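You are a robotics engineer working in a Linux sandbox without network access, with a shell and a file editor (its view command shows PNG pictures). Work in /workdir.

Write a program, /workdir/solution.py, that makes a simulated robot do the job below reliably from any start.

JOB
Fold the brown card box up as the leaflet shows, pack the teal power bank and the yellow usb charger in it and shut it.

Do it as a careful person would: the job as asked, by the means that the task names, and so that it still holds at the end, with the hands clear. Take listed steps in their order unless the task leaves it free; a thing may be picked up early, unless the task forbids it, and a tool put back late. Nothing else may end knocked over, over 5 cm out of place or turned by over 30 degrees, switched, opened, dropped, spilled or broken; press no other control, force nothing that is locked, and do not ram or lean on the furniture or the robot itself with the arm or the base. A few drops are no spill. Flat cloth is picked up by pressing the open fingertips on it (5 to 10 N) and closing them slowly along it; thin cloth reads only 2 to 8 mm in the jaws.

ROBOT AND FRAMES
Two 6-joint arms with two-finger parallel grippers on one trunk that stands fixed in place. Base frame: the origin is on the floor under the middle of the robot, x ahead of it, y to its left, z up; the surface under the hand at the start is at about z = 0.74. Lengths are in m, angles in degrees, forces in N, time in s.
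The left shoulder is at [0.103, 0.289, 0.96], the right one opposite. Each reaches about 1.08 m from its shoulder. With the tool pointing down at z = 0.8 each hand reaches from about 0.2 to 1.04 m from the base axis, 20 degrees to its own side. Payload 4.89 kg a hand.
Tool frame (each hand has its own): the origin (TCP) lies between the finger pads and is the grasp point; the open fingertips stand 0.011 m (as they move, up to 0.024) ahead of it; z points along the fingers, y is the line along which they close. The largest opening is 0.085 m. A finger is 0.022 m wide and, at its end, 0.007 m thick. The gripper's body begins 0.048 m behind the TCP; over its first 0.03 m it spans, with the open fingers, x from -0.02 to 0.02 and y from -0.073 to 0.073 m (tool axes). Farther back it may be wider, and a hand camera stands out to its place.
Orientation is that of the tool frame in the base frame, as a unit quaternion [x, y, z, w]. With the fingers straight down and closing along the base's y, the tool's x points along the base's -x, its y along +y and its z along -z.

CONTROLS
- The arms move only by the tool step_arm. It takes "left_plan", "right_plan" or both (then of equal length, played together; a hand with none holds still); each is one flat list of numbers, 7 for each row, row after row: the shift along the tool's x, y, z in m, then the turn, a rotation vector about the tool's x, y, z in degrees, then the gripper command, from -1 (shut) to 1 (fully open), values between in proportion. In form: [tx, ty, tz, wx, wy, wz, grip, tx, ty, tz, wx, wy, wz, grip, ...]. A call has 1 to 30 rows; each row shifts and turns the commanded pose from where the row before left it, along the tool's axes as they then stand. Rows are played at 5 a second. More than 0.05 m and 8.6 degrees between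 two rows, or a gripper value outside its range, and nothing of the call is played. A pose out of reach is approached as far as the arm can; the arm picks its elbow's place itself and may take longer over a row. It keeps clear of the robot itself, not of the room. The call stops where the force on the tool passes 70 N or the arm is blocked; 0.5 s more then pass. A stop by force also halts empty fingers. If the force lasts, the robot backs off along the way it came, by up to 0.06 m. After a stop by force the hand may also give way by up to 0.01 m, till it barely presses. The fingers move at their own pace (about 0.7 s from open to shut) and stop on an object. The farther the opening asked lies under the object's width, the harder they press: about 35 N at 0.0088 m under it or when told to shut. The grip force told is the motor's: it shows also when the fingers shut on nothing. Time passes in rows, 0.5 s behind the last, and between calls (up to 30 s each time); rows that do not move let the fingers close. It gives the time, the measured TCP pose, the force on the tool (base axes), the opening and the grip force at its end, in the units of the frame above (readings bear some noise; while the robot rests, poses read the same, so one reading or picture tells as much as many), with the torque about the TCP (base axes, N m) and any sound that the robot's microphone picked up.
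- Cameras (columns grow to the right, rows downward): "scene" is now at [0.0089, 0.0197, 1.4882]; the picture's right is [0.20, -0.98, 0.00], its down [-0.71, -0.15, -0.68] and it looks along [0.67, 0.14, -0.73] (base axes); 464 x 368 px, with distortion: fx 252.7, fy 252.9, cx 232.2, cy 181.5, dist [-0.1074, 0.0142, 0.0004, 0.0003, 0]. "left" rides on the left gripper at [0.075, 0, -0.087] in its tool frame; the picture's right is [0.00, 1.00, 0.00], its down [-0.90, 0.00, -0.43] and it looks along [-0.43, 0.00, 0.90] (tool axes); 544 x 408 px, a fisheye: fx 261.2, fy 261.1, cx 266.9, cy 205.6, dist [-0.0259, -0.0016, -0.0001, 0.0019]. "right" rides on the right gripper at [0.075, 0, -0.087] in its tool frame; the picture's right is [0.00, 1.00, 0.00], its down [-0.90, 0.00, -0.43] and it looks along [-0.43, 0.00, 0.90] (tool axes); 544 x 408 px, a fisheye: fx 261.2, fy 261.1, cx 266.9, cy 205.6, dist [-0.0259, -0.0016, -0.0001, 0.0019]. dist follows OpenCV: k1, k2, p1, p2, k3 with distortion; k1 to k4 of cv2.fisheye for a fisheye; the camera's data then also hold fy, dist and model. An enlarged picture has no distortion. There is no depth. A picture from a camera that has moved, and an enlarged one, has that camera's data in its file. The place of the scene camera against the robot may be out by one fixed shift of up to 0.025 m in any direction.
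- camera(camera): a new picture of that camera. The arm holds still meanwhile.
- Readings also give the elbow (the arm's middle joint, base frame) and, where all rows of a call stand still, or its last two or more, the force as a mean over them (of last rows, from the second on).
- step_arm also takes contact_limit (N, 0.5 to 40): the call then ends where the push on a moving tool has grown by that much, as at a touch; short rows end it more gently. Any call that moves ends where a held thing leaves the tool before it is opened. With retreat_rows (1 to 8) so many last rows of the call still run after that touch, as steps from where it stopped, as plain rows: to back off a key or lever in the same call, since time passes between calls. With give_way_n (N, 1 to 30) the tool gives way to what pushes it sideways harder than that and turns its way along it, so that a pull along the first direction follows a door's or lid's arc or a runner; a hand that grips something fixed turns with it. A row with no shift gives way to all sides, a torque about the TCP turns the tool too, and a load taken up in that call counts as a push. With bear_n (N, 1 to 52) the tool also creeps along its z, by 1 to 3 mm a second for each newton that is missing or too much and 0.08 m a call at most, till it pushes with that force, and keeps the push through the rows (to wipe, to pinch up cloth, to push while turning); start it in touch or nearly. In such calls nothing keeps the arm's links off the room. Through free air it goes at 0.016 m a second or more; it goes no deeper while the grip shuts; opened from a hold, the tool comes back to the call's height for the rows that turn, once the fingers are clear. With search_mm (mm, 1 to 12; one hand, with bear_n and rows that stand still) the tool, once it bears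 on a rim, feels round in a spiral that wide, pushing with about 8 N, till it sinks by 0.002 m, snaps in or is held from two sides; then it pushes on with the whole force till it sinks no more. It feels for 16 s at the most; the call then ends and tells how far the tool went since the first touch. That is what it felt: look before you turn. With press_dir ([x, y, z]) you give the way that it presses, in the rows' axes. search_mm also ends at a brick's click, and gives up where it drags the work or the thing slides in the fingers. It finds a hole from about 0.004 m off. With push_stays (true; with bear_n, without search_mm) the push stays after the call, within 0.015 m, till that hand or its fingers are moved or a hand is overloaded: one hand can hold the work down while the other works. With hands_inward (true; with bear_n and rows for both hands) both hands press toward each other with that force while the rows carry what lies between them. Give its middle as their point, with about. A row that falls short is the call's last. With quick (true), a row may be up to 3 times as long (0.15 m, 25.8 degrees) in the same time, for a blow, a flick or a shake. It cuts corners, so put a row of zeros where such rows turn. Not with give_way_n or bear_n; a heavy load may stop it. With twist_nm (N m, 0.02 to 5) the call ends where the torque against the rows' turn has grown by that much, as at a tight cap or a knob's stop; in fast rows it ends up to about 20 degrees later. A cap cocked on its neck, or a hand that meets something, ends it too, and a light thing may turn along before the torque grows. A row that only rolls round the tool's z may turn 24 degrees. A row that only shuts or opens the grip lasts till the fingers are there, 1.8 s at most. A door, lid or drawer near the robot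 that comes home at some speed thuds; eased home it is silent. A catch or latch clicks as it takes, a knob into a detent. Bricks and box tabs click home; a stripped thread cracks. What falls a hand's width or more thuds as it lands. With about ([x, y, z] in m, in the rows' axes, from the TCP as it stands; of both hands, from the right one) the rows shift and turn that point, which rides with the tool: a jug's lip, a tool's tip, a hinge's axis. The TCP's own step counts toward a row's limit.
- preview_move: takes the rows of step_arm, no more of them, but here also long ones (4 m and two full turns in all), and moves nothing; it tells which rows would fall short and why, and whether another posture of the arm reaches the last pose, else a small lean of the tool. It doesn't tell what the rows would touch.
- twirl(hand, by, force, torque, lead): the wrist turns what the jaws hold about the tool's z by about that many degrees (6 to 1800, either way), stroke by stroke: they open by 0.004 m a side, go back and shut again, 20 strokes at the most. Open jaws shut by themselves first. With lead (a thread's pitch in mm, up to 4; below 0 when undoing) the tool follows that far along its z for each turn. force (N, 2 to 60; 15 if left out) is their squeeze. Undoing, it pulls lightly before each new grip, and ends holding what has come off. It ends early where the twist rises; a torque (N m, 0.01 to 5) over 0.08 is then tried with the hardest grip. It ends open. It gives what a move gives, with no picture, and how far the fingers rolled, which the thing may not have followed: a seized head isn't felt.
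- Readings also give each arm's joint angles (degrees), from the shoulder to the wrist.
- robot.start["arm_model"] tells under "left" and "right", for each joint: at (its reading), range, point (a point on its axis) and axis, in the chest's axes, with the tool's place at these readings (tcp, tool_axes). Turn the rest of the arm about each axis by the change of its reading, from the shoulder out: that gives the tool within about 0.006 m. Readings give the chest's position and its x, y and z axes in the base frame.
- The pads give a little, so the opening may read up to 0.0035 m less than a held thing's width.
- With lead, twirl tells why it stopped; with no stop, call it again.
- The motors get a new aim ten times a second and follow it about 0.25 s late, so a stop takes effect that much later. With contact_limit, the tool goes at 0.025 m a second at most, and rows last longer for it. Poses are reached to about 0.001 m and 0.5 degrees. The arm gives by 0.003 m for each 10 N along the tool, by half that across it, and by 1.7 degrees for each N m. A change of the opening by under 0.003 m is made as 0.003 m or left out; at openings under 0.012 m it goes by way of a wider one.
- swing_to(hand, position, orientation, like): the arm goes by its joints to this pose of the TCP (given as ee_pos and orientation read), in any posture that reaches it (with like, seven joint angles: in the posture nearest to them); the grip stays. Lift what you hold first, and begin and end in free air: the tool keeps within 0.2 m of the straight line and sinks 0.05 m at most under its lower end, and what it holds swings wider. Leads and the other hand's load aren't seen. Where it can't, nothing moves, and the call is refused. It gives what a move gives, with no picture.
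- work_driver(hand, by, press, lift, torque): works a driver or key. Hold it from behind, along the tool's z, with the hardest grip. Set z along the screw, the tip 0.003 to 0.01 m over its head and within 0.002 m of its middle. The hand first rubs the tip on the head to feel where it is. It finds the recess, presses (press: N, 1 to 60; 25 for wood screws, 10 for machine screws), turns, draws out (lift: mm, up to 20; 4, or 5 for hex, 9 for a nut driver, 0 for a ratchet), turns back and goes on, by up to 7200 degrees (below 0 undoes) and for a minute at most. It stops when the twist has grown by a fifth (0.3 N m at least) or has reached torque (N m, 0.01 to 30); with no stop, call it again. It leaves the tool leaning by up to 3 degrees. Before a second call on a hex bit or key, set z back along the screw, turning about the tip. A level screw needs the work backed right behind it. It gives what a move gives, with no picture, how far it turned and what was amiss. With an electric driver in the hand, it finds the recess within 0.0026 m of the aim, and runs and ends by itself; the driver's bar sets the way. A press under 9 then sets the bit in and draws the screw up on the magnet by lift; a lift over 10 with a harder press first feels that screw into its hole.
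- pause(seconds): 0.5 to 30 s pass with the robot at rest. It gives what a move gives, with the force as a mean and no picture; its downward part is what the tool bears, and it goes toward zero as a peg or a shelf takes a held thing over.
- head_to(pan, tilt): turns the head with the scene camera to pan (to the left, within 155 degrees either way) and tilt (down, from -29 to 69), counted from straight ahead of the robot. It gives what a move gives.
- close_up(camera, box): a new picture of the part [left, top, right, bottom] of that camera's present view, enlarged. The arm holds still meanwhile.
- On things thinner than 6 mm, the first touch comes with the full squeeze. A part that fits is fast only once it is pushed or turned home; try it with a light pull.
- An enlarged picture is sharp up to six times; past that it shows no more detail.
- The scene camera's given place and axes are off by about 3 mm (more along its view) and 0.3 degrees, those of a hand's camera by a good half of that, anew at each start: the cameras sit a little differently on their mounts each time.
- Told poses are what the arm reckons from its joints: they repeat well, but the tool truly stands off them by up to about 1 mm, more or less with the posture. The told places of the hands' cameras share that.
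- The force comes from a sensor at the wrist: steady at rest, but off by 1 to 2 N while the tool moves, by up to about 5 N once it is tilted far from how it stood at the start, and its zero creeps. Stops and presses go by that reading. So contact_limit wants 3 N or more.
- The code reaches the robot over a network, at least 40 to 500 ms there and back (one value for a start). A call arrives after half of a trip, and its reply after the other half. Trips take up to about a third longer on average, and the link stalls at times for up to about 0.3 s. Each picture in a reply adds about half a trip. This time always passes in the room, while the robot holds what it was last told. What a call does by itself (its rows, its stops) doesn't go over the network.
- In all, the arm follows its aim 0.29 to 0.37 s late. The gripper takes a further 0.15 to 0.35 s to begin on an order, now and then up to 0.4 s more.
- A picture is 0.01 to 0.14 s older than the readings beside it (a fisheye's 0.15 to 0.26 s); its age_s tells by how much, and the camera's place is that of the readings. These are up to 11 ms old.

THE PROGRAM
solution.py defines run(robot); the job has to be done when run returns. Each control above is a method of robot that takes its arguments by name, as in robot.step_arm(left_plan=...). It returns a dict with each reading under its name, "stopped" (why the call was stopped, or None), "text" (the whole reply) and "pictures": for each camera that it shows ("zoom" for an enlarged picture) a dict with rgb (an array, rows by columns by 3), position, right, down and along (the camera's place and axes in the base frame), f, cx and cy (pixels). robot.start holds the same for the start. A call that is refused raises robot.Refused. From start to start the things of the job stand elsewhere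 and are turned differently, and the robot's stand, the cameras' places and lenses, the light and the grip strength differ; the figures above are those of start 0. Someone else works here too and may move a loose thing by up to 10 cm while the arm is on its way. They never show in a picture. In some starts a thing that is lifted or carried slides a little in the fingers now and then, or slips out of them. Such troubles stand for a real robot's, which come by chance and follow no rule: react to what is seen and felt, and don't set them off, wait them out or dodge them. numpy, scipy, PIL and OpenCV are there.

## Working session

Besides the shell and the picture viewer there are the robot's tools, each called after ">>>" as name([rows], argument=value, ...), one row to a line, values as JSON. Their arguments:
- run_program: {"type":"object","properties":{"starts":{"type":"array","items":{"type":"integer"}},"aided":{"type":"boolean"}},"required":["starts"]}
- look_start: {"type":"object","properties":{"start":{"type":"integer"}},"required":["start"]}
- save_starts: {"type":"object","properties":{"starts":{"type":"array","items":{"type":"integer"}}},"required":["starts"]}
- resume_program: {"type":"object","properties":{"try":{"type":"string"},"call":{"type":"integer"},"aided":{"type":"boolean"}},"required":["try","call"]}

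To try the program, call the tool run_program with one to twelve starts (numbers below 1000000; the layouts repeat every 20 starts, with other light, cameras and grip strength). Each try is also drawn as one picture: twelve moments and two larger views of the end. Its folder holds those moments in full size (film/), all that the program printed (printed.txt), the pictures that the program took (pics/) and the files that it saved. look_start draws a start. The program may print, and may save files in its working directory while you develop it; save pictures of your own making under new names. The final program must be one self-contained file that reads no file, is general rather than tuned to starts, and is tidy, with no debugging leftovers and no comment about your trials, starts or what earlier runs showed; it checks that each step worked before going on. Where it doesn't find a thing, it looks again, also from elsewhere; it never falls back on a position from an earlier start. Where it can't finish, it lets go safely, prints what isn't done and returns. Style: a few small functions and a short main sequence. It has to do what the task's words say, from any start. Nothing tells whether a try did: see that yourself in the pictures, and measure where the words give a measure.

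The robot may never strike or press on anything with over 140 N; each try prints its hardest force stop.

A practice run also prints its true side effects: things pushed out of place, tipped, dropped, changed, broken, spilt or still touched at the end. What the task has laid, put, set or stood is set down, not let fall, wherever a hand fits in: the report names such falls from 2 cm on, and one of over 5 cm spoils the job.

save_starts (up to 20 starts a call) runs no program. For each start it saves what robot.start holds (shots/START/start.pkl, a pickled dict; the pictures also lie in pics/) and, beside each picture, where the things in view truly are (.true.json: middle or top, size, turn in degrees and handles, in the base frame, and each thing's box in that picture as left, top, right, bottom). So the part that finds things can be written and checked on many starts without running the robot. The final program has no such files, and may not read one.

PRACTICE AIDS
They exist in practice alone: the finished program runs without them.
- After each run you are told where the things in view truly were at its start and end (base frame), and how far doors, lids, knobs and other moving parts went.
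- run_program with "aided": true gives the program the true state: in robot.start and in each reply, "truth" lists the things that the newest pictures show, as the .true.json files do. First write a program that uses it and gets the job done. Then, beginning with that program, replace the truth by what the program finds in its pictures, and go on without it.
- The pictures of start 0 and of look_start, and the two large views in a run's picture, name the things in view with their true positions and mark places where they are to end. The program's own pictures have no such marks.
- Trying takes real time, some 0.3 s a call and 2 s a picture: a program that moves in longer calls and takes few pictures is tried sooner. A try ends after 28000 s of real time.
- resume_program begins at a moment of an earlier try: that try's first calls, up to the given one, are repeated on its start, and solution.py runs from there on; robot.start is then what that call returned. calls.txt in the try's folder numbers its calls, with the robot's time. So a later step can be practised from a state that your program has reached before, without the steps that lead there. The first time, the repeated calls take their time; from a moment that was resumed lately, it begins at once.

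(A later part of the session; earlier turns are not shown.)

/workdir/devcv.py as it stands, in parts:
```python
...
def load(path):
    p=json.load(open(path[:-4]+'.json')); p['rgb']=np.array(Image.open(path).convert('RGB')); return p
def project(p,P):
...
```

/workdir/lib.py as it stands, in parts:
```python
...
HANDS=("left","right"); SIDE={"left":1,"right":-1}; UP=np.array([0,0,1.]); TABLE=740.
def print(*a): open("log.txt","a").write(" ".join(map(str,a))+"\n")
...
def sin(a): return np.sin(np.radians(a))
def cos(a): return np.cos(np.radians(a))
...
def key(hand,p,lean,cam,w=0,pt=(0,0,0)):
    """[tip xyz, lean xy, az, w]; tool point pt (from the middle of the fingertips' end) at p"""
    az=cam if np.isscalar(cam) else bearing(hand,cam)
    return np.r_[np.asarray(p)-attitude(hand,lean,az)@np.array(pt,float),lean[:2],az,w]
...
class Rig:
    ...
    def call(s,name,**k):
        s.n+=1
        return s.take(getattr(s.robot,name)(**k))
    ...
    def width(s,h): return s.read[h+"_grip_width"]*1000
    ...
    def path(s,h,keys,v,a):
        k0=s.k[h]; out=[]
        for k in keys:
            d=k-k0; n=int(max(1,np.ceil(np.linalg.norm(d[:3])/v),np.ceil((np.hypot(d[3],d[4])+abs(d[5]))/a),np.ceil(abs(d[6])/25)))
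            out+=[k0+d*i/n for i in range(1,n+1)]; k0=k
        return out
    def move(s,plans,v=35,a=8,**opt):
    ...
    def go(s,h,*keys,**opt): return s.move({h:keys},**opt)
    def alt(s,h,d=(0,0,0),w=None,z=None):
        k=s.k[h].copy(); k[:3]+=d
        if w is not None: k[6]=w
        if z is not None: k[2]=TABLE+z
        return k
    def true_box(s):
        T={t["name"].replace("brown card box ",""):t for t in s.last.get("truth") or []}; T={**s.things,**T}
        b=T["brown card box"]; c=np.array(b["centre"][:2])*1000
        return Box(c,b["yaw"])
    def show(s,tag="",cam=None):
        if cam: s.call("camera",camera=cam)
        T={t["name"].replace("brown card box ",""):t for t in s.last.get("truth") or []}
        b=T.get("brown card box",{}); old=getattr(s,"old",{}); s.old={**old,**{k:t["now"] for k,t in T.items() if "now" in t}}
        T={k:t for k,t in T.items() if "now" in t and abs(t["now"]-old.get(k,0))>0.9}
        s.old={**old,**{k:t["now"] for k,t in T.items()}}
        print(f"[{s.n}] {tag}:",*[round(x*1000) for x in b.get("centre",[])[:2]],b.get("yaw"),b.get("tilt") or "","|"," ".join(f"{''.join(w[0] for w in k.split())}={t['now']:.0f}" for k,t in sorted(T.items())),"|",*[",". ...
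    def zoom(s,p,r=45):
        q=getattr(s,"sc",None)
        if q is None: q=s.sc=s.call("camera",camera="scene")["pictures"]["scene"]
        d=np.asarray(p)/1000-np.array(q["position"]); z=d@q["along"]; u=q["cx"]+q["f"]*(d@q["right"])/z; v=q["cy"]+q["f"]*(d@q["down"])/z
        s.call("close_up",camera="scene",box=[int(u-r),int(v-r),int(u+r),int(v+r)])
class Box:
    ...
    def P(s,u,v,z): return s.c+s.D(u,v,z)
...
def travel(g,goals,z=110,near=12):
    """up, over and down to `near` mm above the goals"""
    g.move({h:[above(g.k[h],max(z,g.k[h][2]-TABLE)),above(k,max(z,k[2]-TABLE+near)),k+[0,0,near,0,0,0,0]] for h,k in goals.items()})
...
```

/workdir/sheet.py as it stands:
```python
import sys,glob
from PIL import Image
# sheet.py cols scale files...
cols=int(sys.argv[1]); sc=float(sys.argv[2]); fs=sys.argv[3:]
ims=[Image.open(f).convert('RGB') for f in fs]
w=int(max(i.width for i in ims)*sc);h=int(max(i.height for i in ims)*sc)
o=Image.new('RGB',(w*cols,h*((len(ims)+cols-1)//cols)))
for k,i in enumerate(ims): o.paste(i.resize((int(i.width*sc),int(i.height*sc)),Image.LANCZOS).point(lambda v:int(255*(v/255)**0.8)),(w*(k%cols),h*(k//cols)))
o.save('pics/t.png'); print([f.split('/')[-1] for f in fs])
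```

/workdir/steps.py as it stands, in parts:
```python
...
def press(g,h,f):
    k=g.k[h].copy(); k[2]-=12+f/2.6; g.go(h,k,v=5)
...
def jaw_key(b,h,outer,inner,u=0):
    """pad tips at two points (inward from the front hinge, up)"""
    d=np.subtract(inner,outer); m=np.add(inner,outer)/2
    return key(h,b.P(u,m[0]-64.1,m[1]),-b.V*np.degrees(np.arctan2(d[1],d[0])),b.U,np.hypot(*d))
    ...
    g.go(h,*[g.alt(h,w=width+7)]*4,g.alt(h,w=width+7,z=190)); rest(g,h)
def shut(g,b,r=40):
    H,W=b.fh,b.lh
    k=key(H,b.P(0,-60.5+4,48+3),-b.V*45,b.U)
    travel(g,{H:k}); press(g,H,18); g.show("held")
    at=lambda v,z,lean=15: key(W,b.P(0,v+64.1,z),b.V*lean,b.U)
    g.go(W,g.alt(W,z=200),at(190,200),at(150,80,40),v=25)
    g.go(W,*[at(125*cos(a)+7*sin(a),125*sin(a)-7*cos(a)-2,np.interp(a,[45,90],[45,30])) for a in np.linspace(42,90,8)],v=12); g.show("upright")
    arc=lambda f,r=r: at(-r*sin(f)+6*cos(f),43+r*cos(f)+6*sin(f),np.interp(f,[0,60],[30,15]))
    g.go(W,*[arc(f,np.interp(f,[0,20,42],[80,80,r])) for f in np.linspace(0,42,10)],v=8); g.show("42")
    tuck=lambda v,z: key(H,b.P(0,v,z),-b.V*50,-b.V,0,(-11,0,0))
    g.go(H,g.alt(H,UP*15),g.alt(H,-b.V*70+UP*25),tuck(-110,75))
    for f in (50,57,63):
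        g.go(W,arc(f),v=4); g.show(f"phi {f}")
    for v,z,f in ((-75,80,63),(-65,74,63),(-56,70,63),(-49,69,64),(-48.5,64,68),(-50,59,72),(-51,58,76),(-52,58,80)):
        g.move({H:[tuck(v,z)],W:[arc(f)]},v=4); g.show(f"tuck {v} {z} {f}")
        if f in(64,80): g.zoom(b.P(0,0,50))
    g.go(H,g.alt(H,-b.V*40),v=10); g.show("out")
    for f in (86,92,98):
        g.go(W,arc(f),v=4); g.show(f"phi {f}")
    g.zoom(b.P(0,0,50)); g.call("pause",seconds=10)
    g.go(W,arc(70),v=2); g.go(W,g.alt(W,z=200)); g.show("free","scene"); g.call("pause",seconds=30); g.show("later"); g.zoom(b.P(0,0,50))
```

View /workdir/pics/t.png

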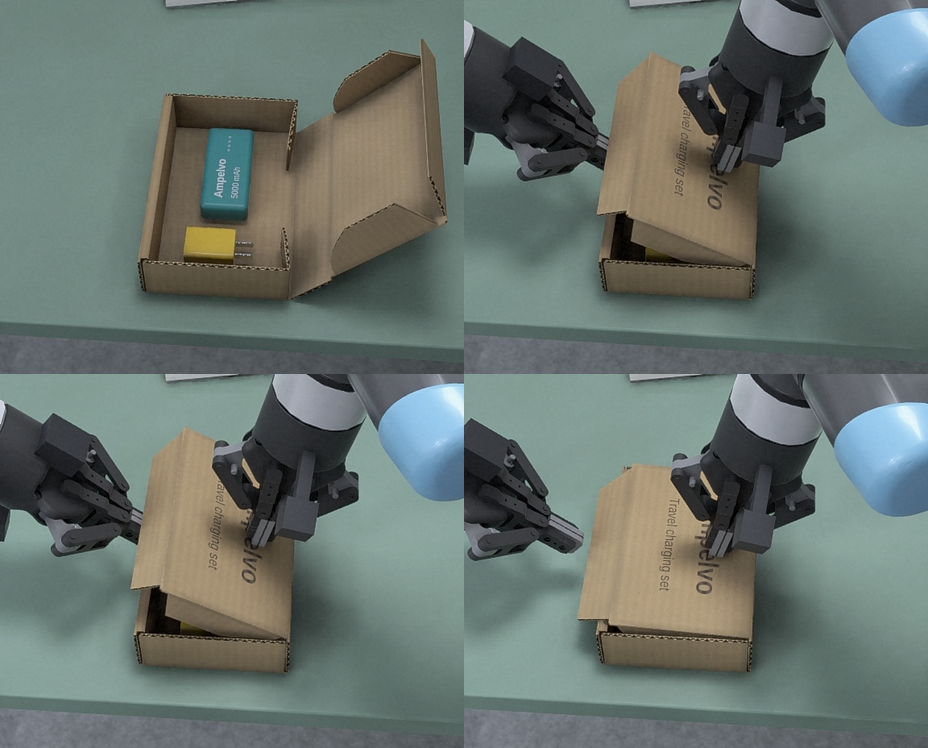

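```bash
cd /workdir; python3 - <<'E'
s=open('steps.py').read()
a=s.index('def shut(')
s=s[:a]+'''def shut(g,b):
    H,W=b.fh,b.lh
    k=key(H,b.P(0,-60.5+4,48+3),-b.V*45,b.U)
    travel(g,{H:k}); press(g,H,14); g.show("held")
    at=lambda v,z,lean=15: key(W,b.P(0,v+64.1,z),b.V*lean,b.U)
    g.go(W,g.alt(W,z=200),at(190,200),at(150,80,40),v=25)
    g.go(W,*[at(125*cos(a)+7*sin(a),125*sin(a)-7*cos(a)-2,np.interp(a,[45,90],[45,35])) for a in np.linspace(42,90,8)],v=12); g.show("upright")
    arc=lambda f,r: at(-r*sin(f)+6*cos(f),43+r*cos(f)+6*sin(f),np.interp(f,[0,60],[35,45]))
    g.go(W,*[arc(f,np.interp(f,[0,25,58],[80,80,42])) for f in np.linspace(0,58,12)],v=8); g.show("58")
    def vee(lid,flap,gap=0,r=92,d=17):
        on=lambda a,along,off: np.array([-along*sin(a)+off*cos(a),along*cos(a)+off*sin(a)])
        hinge=np.array([128.2,46.5])
        return jaw_key(b,H,hinge+on(lid,118,0)+on(lid+flap,d,1+gap),hinge+on(lid,r,0.5))
    def flat(lid,lean,w,r=92):
        inner=np.array([128.2-r*sin(lid),46.5+r*cos(lid)+0.5])
        return jaw_key(b,H,inner-w*np.array([cos(lean),sin(lean)]),inner)
    g.go(H,g.alt(H,UP*15),g.alt(H,-b.V*70+UP*25),g.alt(H,-b.V*70,z=150),flat(35,20,70),flat(48,20,70),v=20)
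    g.go(H,flat(62,20,70),v=6); g.show("taken"); g.zoom(b.P(0,0,50))
    stop=lambda v,z: key(W,b.P(0,v,z),b.V*15,b.U)
    g.go(W,g.alt(W,b.V*60+UP*15),stop(90,45),stop(80,34),v=15); g.go(W,stop(72.5,34),v=3); g.show("backed")
    for l,f,gap in ((65,75,10),(66,85,0),(68,97,0),(70,104,0),(73,106,0),(77,104,0),(80,100,0)):
        k=vee(l,f,gap); g.go(H,k,k,k,v=4,a=4); g.show(f"vee {l} {f} {g.width(H):.1f}")
        if l in(70,): g.zoom(b.P(0,0,50))
    w=g.k[H][6]
    g.go(H,flat(80,0,w+4),flat(84,-10,w+4),v=4,a=4); g.show("84")
    for l in (88,91,93): g.go(H,flat(l,-12,w+4),v=3); g.show(f"{l}")
    g.call("pause",seconds=10)
    g.go(H,flat(80,-12,w+4),v=2); g.show("eased"); g.move({h:[g.alt(h,z=200)] for h in HANDS}); g.show("free","scene"); g.call("pause",seconds=30); g.show("later"); g.zoom(b.P(0,0,50))
'''
open('steps.py','w').write(s)
E
cat > e20.py <<'E'
XE=430
def run(robot):
    g=Rig(robot); g.show('','scene')
    for h in HANDS: g.k[h][6]=0
    shut(g,g.true_box())
E
./mk e20.py; grep -n . runs/026_start2/calls.txt | sed -n '168,190p' | tr '\n' ';'
```

```text
168:168 529.5 s step_arm;169:169 531.5 s step_arm;170:170 534.2 s step_arm;171:171 537.3 s step_arm;172:172 537.4 s camera;173:173 539.9 s step_arm;174:174 541.2 s step_arm;175:175 543.1 s step_arm;176:176 547.9 s step_arm;177:177 549.8 s step_arm;178:178 552.5 s step_arm;179:179 556.2 s step_arm;180:180 556.3 s camera;181:181 556.4 s camera;182:182 556.6 s close_up;183:183 559.6 s step_arm;184:184 561.1 s step_arm;185:185 564.6 s step_arm;186:186 569.1 s step_arm;187:187 572.8 s step_arm;188:188 576.8 s step_arm;189:189 577.9 s step_arm;190:190 579.0 s step_arm;
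```

>>> resume_program(try="026_start2", call=182, aided=true)

```text
start 2: the program ran to its end; ended at 647 s after 30 calls; force stops 0; side effects: none; picture: runs/027_start2/film.png
truly, at the start (base frame, m): brown card box middle [0.596, 0.05, 0.741], turned 176.0 degrees; teal power bank middle [0.582, 0.302, 0.751], turned -12.0 degrees; brown card box inside top [0.595, 0.048, 0.743], turned 176.0 degrees; yellow usb charger middle [0.497, -0.273, 0.751], turned 12.0 degrees; brown card box lid flap middle [0.579, -0.195, 0.741], turned to 0.0 degrees (shut 90.0, open 0.0); brown card box lid middle [0.584, -0.118, 0.741], turned to -0.0 degrees (shut 90.0, open 0.0); brown card box inner wall middle [0.605, 0.188, 0.741], turned to 0.0 degrees (shut 90.0, open 0.0); brown card box right lid wing middle [0.475, -0.113, 0.741], turned to 0.0 degrees (shut 90.0, open 0.0); brown card box left lid wing middle [0.692, -0.128, 0.741], turned to 0.0 degrees (shut 90.0, open 0.0); brown card box wall top middle [0.603, 0.162, 0.741], turned to -0.0 degrees (shut 90.0, open 0.0); brown card box left front ear middle [0.72, 0.131, 0.741], turned to -0.0 degrees (shut 90.0, open 0.0); brown card box back wall middle [0.59, -0.037, 0.741], turned to -0.0 degrees (shut 90.0, open 0.0); brown card box front wall middle [0.601, 0.137, 0.741], turned to -0.0 degrees (shut 90.0, open 0.0); brown card box right back ear middle [0.471, -0.028, 0.741], turned to 0.0 degrees (shut 90.0, open 0.0); brown card box left back ear middle [0.708, -0.044, 0.741], turned to 0.0 degrees (shut 90.0, open 0.0); brown card box right front ear middle [0.483, 0.147, 0.741], turned to -0.0 degrees (shut 90.0, open 0.0)
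truly, at the end (base frame, m): brown card box middle [0.559, 0.052, 0.741], turned 180.0 degrees; teal power bank middle [0.59, 0.052, 0.754], turned -1.0 degrees; brown card box inside top [0.559, 0.05, 0.743], turned 180.0 degrees; brown card box wall top middle [0.56, 0.113, 0.787], turned to 82.9 degrees (shut 90.0, open 0.0); brown card box lid middle [0.559, 0.045, 0.783], turned to 95.5 degrees (shut 90.0, open 0.0); brown card box back wall middle [0.559, -0.013, 0.764], turned to 87.6 degrees (shut 90.0, open 0.0); brown card box inner wall middle [0.56, 0.109, 0.765], turned to 96.2 degrees (shut 90.0, open 0.0); brown card box front wall middle [0.56, 0.116, 0.764], turned to 89.4 degrees (shut 90.0, open 0.0); brown card box lid flap middle [0.56, 0.105, 0.762], turned to 84.2 degrees (shut 90.0, open 0.0); brown card box left back ear middle [0.63, -0.009, 0.764], turned to 90.5 degrees (shut 90.0, open 0.0); brown card box right front ear middle [0.492, 0.113, 0.764], turned to 89.6 degrees (shut 90.0, open 0.0); brown card box right back ear middle [0.488, -0.008, 0.764], turned to 90.6 degrees (shut 90.0, open 0.0); brown card box right lid wing middle [0.47, 0.048, 0.767], turned to 100.5 degrees (shut 90.0, open 0.0); brown card box left lid wing middle [0.648, 0.046, 0.767], turned to 103.0 degrees (shut 90.0, open 0.0); brown card box right side middle [0.463, 0.053, 0.764], turned to 89.9 degrees (shut 90.0, open 0.0); brown card box left side middle [0.656, 0.051, 0.764], turned to 89.8 degrees (shut 90.0, open 0.0)
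truly, parts that move: brown card box lid flap turns from 90 (shut) to 0 (open) degrees: 0 at the start, 0 to 100.6 on the way, 84.2 at the end; brown card box lid turns from 90 (shut) to 0 (open) degrees: -0 at the start, -0 to 95.5 on the way, 95.5 at the end; brown card box inner wall turns from 90 (shut) to 0 (open) degrees: 0 at the start, 0 to 97.7 on the way, 96.2 at the end; brown card box right lid wing turns from 90 (shut) to 0 (open) degrees: 0 at the start, 0 to 100.8 on the way, 100.5 at the end; brown card box left lid wing turns from 90 (shut) to 0 (open) degrees: 0 at the start, 0 to 103.2 on the way, 103 at the end; brown card box wall top turns from 90 (shut) to 0 (open) degrees: -0 at the start, -0 to 83 on the way, 82.9 at the end; brown card box left front ear turns from 90 (shut) to 0 (open) degrees: -0 at the start, -0 to -0 on the way, -0 at the end; brown card box back wall turns from 90 (shut) to 0 (open) degrees: -0 at the start, -0 to 90.8 on the way, 87.6 at the end
```

```bash
cd /workdir; cat runs/027_start2/log.txt; p=runs/027_start2/pics; python3 sheet.py 3 0.8 $(ls $p/*zoom.png | tail -3)
```

```text
[1] : 560 48 -180.0  | bw=45 fw=89 iw=96 llw=103 ls=89 lf=71 rbe=97 rfe=90 rlw=101 rs=90 wt=83 | -0,0,0 0,1,-1
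[3] held: 560 48 -180.0  | lbe=96 | -3,-1,13 0,0,-1
[5] upright: 560 48 -180.0  | bw=86 l=5 | -3,-2,13 -1,-1,-2
[6] 58: 560 48 -180.0  | bw=91 l=53 | -3,-2,13 -0,-1,2
[8] taken: 559 49 180.0  | l=60 | -1,-2,2 -0,-1,-2
[12] backed: 559 50 180.0  |  | -1,-1,2 -1,-0,-1
[13] vee 65 75 43.2: 559 54 179.0  | l=62 | -0,-1,1 -1,-0,-1
[14] vee 66 85 33.3: 559 53 180.0  | bw=87 l=68 lf=88 | -1,1,2 -1,-0,-1
[15] vee 68 97 29.5: 559 52 180.0  | bw=85 lbe=95 l=72 lf=96 | -1,2,2 -1,-3,-1
[16] vee 70 104 29.5: 559 52 180.0  | lbe=94 l=74 lf=99 rbe=95 | -1,2,2 -0,-2,-2
[18] vee 73 106 29.5: 559 52 180.0  | lbe=93 l=77 lf=101 rbe=94 | -2,3,2 -0,-2,-2
[19] vee 77 104 29.5: 559 52 180.0  | lbe=91 l=80 rbe=92 | -2,3,2 -0,-3,-2
[20] vee 80 100 29.5: 559 52 180.0  | bw=86 l=83 lf=99 | -1,2,2 -0,-3,-1
[21] 84: 559 52 180.0  | l=87 lf=91 | 0,-1,2 -1,-1,-1
[22] 88: 559 52 180.0  | l=91 lf=89 | -1,2,5 -1,-2,-4
[23] 91: 559 52 180.0  | bw=88 l=92 lf=88 rbe=91 | 0,4,6 -1,-3,-4
[24] 93: 559 52 180.0  | l=95 lf=84 | 0,3,3 -0,-3,-1
[26] eased: 559 52 180.0  |  | -1,-0,-0 -0,0,-0
[28] free: 559 52 180.0  |  | -0,0,1 -1,0,-1
[29] later: 559 52 180.0  |  | -0,-0,0 -1,-0,-2
['234_zoom.png', '241_zoom.png', '255_zoom.png']
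```

View /workdir/pics/t.png

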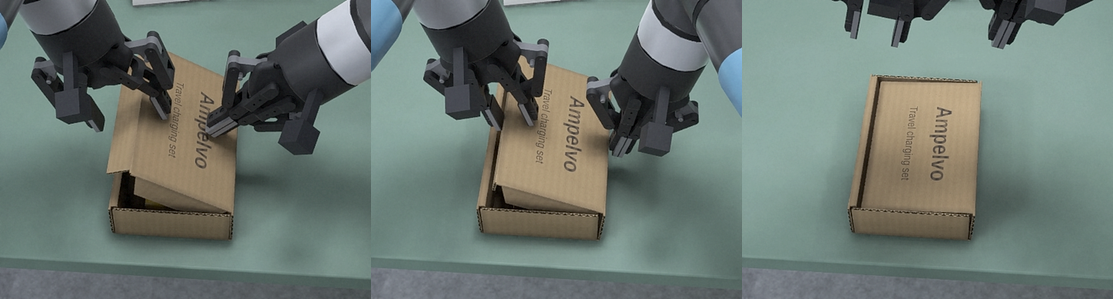

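```bash
cd /workdir; cp steps.py steps_v3.py
cat devcv.py; cat shots/0/pics/000_scene.json | head -c 700; echo; python3 - <<'E'
import json,glob
XE=[424,448,430,312,324,492,386,284,276,430,420,316,336,384,330,324,376,324,336,386]
for s in range(20):
    T={}
    for f in glob.glob(f'shots/{s}/pics/*.true.json'):
        d=json.load(open(f)); d=d if isinstance(d,list) else d.get('things',d)
        for t in d: T[t['name']]=t
    o=f"{s:2d} xe={XE[s]}"
    for n in ('brown card box','teal power bank','yellow usb charger'):
        t=T.get(n); o+=f" | {t['centre'][0]*1000-XE[s]:4.0f} {t['centre'][1]*1000:5.0f} {t['yaw']:5.0f}" if t else " | -"
    print(o)
E
python3 sheet.py 5 0.7 $(for i in $(seq 0 19); do echo shots/$i/pics/000_scene.png; done) >/dev/null
```

```text
import numpy as np,cv2,json
from PIL import Image
def load(path):
    p=json.load(open(path[:-4]+'.json')); p['rgb']=np.array(Image.open(path).convert('RGB')); return p
def project(p,P):
    d=np.asarray(P,float)-np.array(p['position'])
    x,y,z=d@np.array(p['right']),d@np.array(p['down']),d@np.array(p['along'])
    k=p.get('dist'); m=p.get('model')
    if m=='fisheye':
        r=np.hypot(x,y)+1e-12; t=np.arctan2(r,z); t2=t*t
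        s=t*(1+t2*(k[0]+t2*(k[1]+t2*(k[2]+t2*k[3]))))/r; u,v=x*s,y*s
    else:
        u,v=x/z,y/z
        if m=='radial':
            r2=u*u+v*v; s=1+r2*(k[0]+r2*(k[1]+r2*k[4]))
            u,v=u*s+2*k[2]*u*v+k[3]*(r2+2*u*u), v*s+k[2]*(r2+2*v*v)+2*k[3]*u*v
    return np.stack([p['cx']+p['f']*u,p['cy']+p.get('fy',p['f'])*v],-1)
def rect(p,c,a,xs,ys,z):
    X,Y=np.meshgrid(xs,ys); ca,sa=np.cos(a),np.sin(a)
    P=np.stack([c[0]+ca*X-sa*Y,c[1]+sa*X+ca*Y,np.full_like(X,z)],-1)
    uv=project(p,P).astype(np.float32)
    return cv2.remap(p['rgb'],uv[...,0],uv[...,1],cv2.INTER_CUBIC)
{"position": [0.0089, 0.0197, 1.4882], "right": [0.2032, -0.9791, 0.0], "down": [-0.714, -0.1482, -0.6843], "along": [0.67, 0.139, -0.7292], "f": 252.7, "cx": 232.2, "cy": 181.5, "fy": 252.9, "dist": [-0.1074, 0.0142, 0.0004, 0.0003, 0], "model": "radial", "age_s": 0.114}
 0 xe=424 |  244   129   164 |  174   372     9 |  210  -203    85
 1 xe=448 |  240    -2    29 |  149   351   120 |  247  -321   -83
 2 xe=430 |  166    50   176 |  152   302   -12 |   67  -273    12
 3 xe=312 |  179    21  -167 |  337   286   117 |  198  -295   -13
 4 xe=324 |  201   151  -164 |  217   381   -98 |  353  -184    34
 5 xe=492 |  246   -66   168 |  249   231  -123 |  156  -419  -143
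 6 xe=386 |  198    99   -32 |  269   490    95 |   90  -265   167
 7 xe=284 |  257   -61    58 |  205   300   134 |  114  -309   118
 8 xe=276 |  236    30   146 |  202   313  -130 |  319  -276  -169
 9 xe=430 |  216  -103  -142 |  118   226  -135 |  115  -323    -7
10 xe=420 |  136    30  -175 |  110   348  -126 |  366  -233   -98
11 xe=316 |  226  -112     2 |  165   274     1 |  138  -372     1
12 xe=336 |  158    55   171 |  302   386   130 |  325  -121  -116
13 xe=384 |  168  -110  -173 |  267   219    81 |  177  -462   -32
14 xe=330 |  169  -193   -21 |  299   332   148 |  288  -399   -46
15 xe=324 |  187   -44  -154 |  228   273   -31 |   61  -285   128
16 xe=376 |  202   -30  -150 |  206   349   -92 |  322  -340   137
17 xe=324 |  156   123    -5 |   87   444   -37 |  232  -165    50
18 xe=336 |  102   -57   -97 |  183   305   136 |  301  -293   -25
19 xe=386 |  236   -24   150 |  253   211   138 |  130  -361  -138
```

View /workdir/pics/t.png

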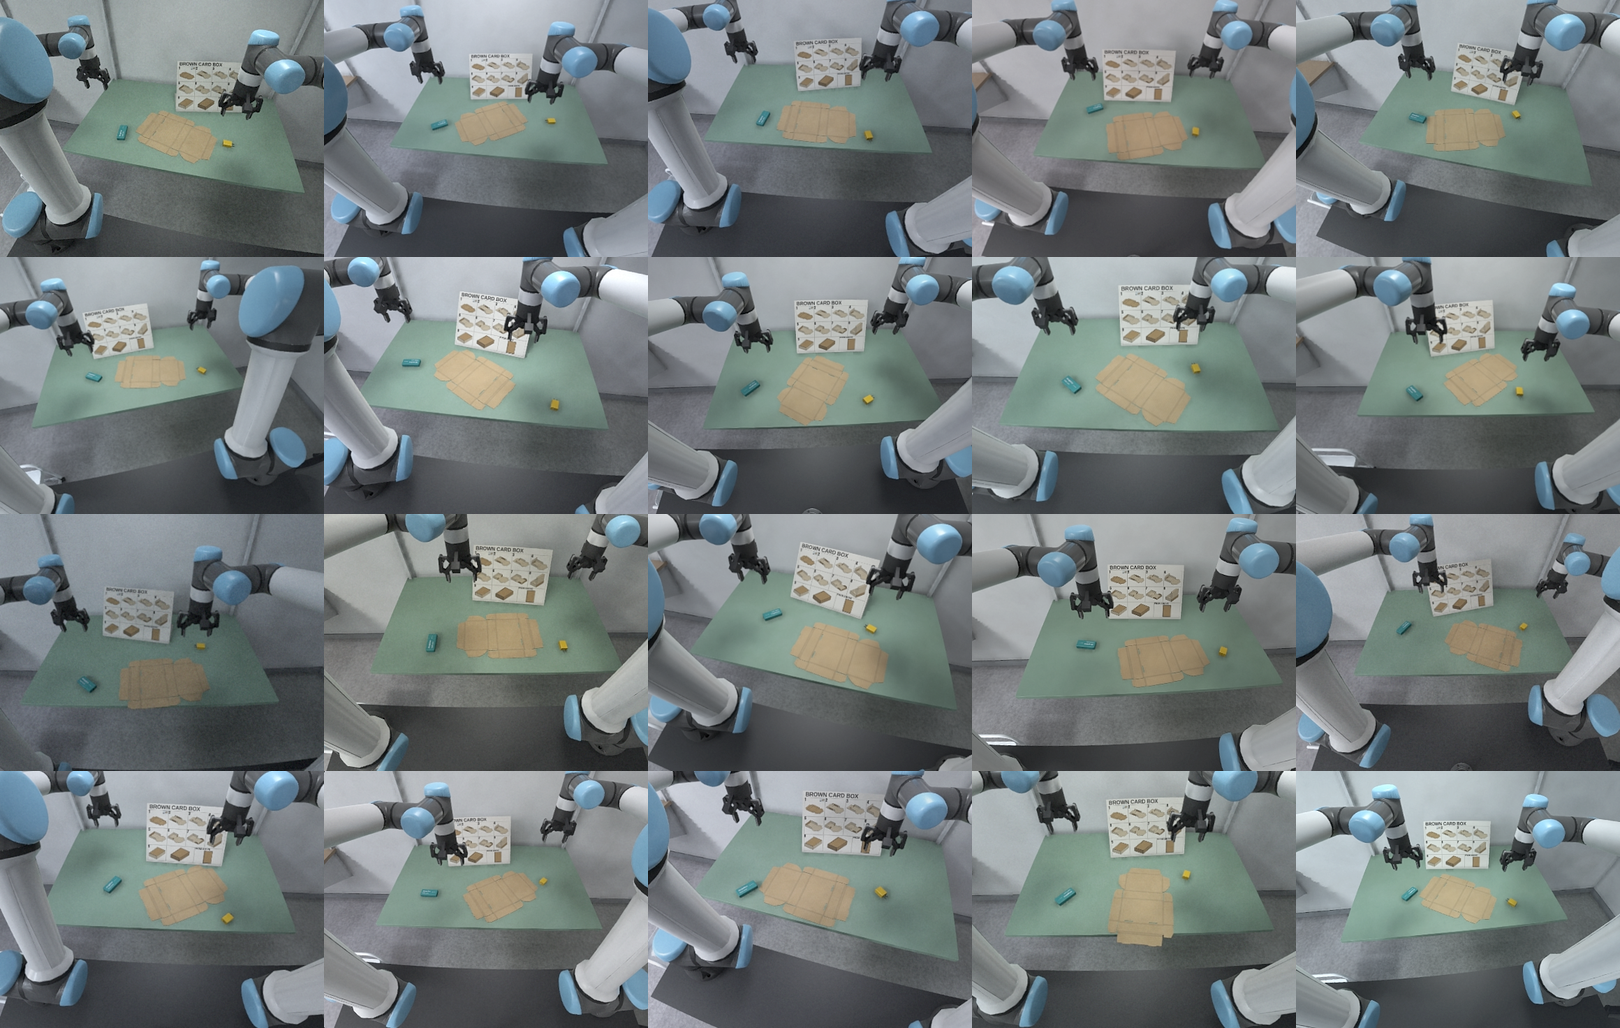

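```bash
cd /workdir; cat > /tmp/c.py <<'E'
import sys; sys.path.insert(0,'/workdir')
from devcv import *
import glob
XE=[424,448,430,312,324,492,386,284,276,430,420,316,336,384,330,324,376,324,336,386]
for s in range(0,20):
    T={}
    for f in glob.glob(f'shots/{s}/pics/*.true.json'):
        d=json.load(open(f)); d=d if isinstance(d,list) else d.get('things',d)
        for t in d: T[t['name']]=t
    for cam in ('scene','left','right')[:3 if s%5==0 else 1]:
        p=load(f'shots/{s}/pics/000_{cam}.png'); I=np.log(cv2.GaussianBlur(p['rgb'].astype(np.float32),(0,0),1)+4)
        a=I[...,0]-I[...,1]; b=I[...,2]-I[...,1]
        m=(a<-0.15)&(b<0.08)&(I[...,1]>np.log(45))
        a0,b0=np.median(a[m]),np.median(b[m])
        o=f"{s:2d} {cam[:2]} tab {a0:.2f} {b0:.2f} {np.exp(np.median(I[...,1][m])):.0f} fr {m.mean():.2f}"
        def at(P):
            u,v=project(p,np.array(P)).round().astype(int)
            if not(0<=u<a.shape[1] and 0<=v<a.shape[0]): return " | -"
            return f" | {a[v,u]-a0:.2f} {b[v,u]-b0:.2f}"
        o+=at(T['brown card box']['centre'])+at([XE[s]/1000-.12,0,.74])
        if cam!='scene': o+=at(T['teal power bank']['centre'])+at(T['yellow usb charger']['centre'])
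        print(o)
E
python3 /tmp/c.py; ls runs/00[1-8]*/pics | head -50; python3 -c "
import json;print([ (t['name'],t['size']) for t in json.load(open('shots/0/pics/000_scene.true.json')) if 'size' in t][:5])"
```

```text
 0 sc tab -0.24 -0.13 124 fr 0.16 | 0.35 -0.18 | 0.17 0.12
 0 le tab -0.19 -0.14 157 fr 0.38 | 0.33 -0.17 | 0.22 0.18 | 0.02 0.14 | -
 0 ri tab -0.21 -0.12 159 fr 0.34 | 0.33 -0.15 | - | -0.40 0.12 | 0.35 -1.01
 1 sc tab -0.23 -0.07 131 fr 0.12 | 0.35 -0.16 | 0.17 0.12
 2 sc tab -0.23 -0.06 119 fr 0.14 | 0.35 -0.18 | 0.17 0.10
 3 sc tab -0.18 -0.10 118 fr 0.14 | 0.35 -0.17 | 0.18 0.11
 4 sc tab -0.24 -0.10 119 fr 0.16 | 0.34 -0.16 | 0.18 0.11
 5 sc tab -0.23 -0.09 138 fr 0.13 | 0.35 -0.16 | 0.16 0.10
 5 le tab -0.18 -0.10 159 fr 0.36 | 0.33 -0.16 | - | -0.52 0.12 | 0.35 -0.95
 5 ri tab -0.20 -0.11 183 fr 0.41 | 0.31 -0.15 | - | -0.51 0.12 | 0.35 -0.79
 6 sc tab -0.21 -0.09 147 fr 0.18 | 0.34 -0.15 | 0.16 0.11
 7 sc tab -0.22 -0.10 124 fr 0.17 | 0.34 -0.16 | 0.18 0.13
 8 sc tab -0.24 -0.10 139 fr 0.24 | 0.35 -0.16 | 0.18 0.13
 9 sc tab -0.22 -0.12 129 fr 0.15 | 0.34 -0.15 | 0.16 0.11
10 sc tab -0.26 -0.06 92 fr 0.16 | 0.37 -0.17 | 0.16 0.12
10 le tab -0.22 -0.09 149 fr 0.42 | 0.35 -0.17 | - | -0.20 0.14 | 0.39 -1.21
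10 ri tab -0.24 -0.06 166 fr 0.31 | 0.34 -0.15 | - | -0.53 0.12 | 0.38 -1.03
11 sc tab -0.20 -0.16 121 fr 0.18 | 0.35 -0.18 | 0.18 0.11
12 sc tab -0.21 -0.10 123 fr 0.20 | 0.35 -0.17 | 0.17 0.10
13 sc tab -0.21 -0.13 119 fr 0.18 | 0.35 -0.16 | 0.17 0.12
14 sc tab -0.20 -0.11 114 fr 0.14 | 0.36 -0.17 | 0.16 0.12
15 sc tab -0.22 -0.07 124 fr 0.18 | 0.35 -0.16 | 0.17 0.11
15 le tab -0.18 -0.08 125 fr 0.41 | 0.34 -0.18 | - | -0.21 0.13 | -
15 ri tab -0.20 -0.07 168 fr 0.32 | 0.33 -0.15 | - | -0.55 0.13 | 0.37 -1.03
16 sc tab -0.20 -0.10 128 fr 0.14 | 0.34 -0.16 | 0.17 0.11
17 sc tab -0.20 -0.07 129 fr 0.21 | 0.34 -0.16 | 0.18 0.11
18 sc tab -0.23 -0.12 131 fr 0.21 | 0.34 -0.17 | 0.16 0.11
19 sc tab -0.25 -0.11 148 fr 0.14 | 0.34 -0.17 | 0.17 0.11
[]ls: cannot access 'runs/00[1-8]*/pics': No such file or directory
```

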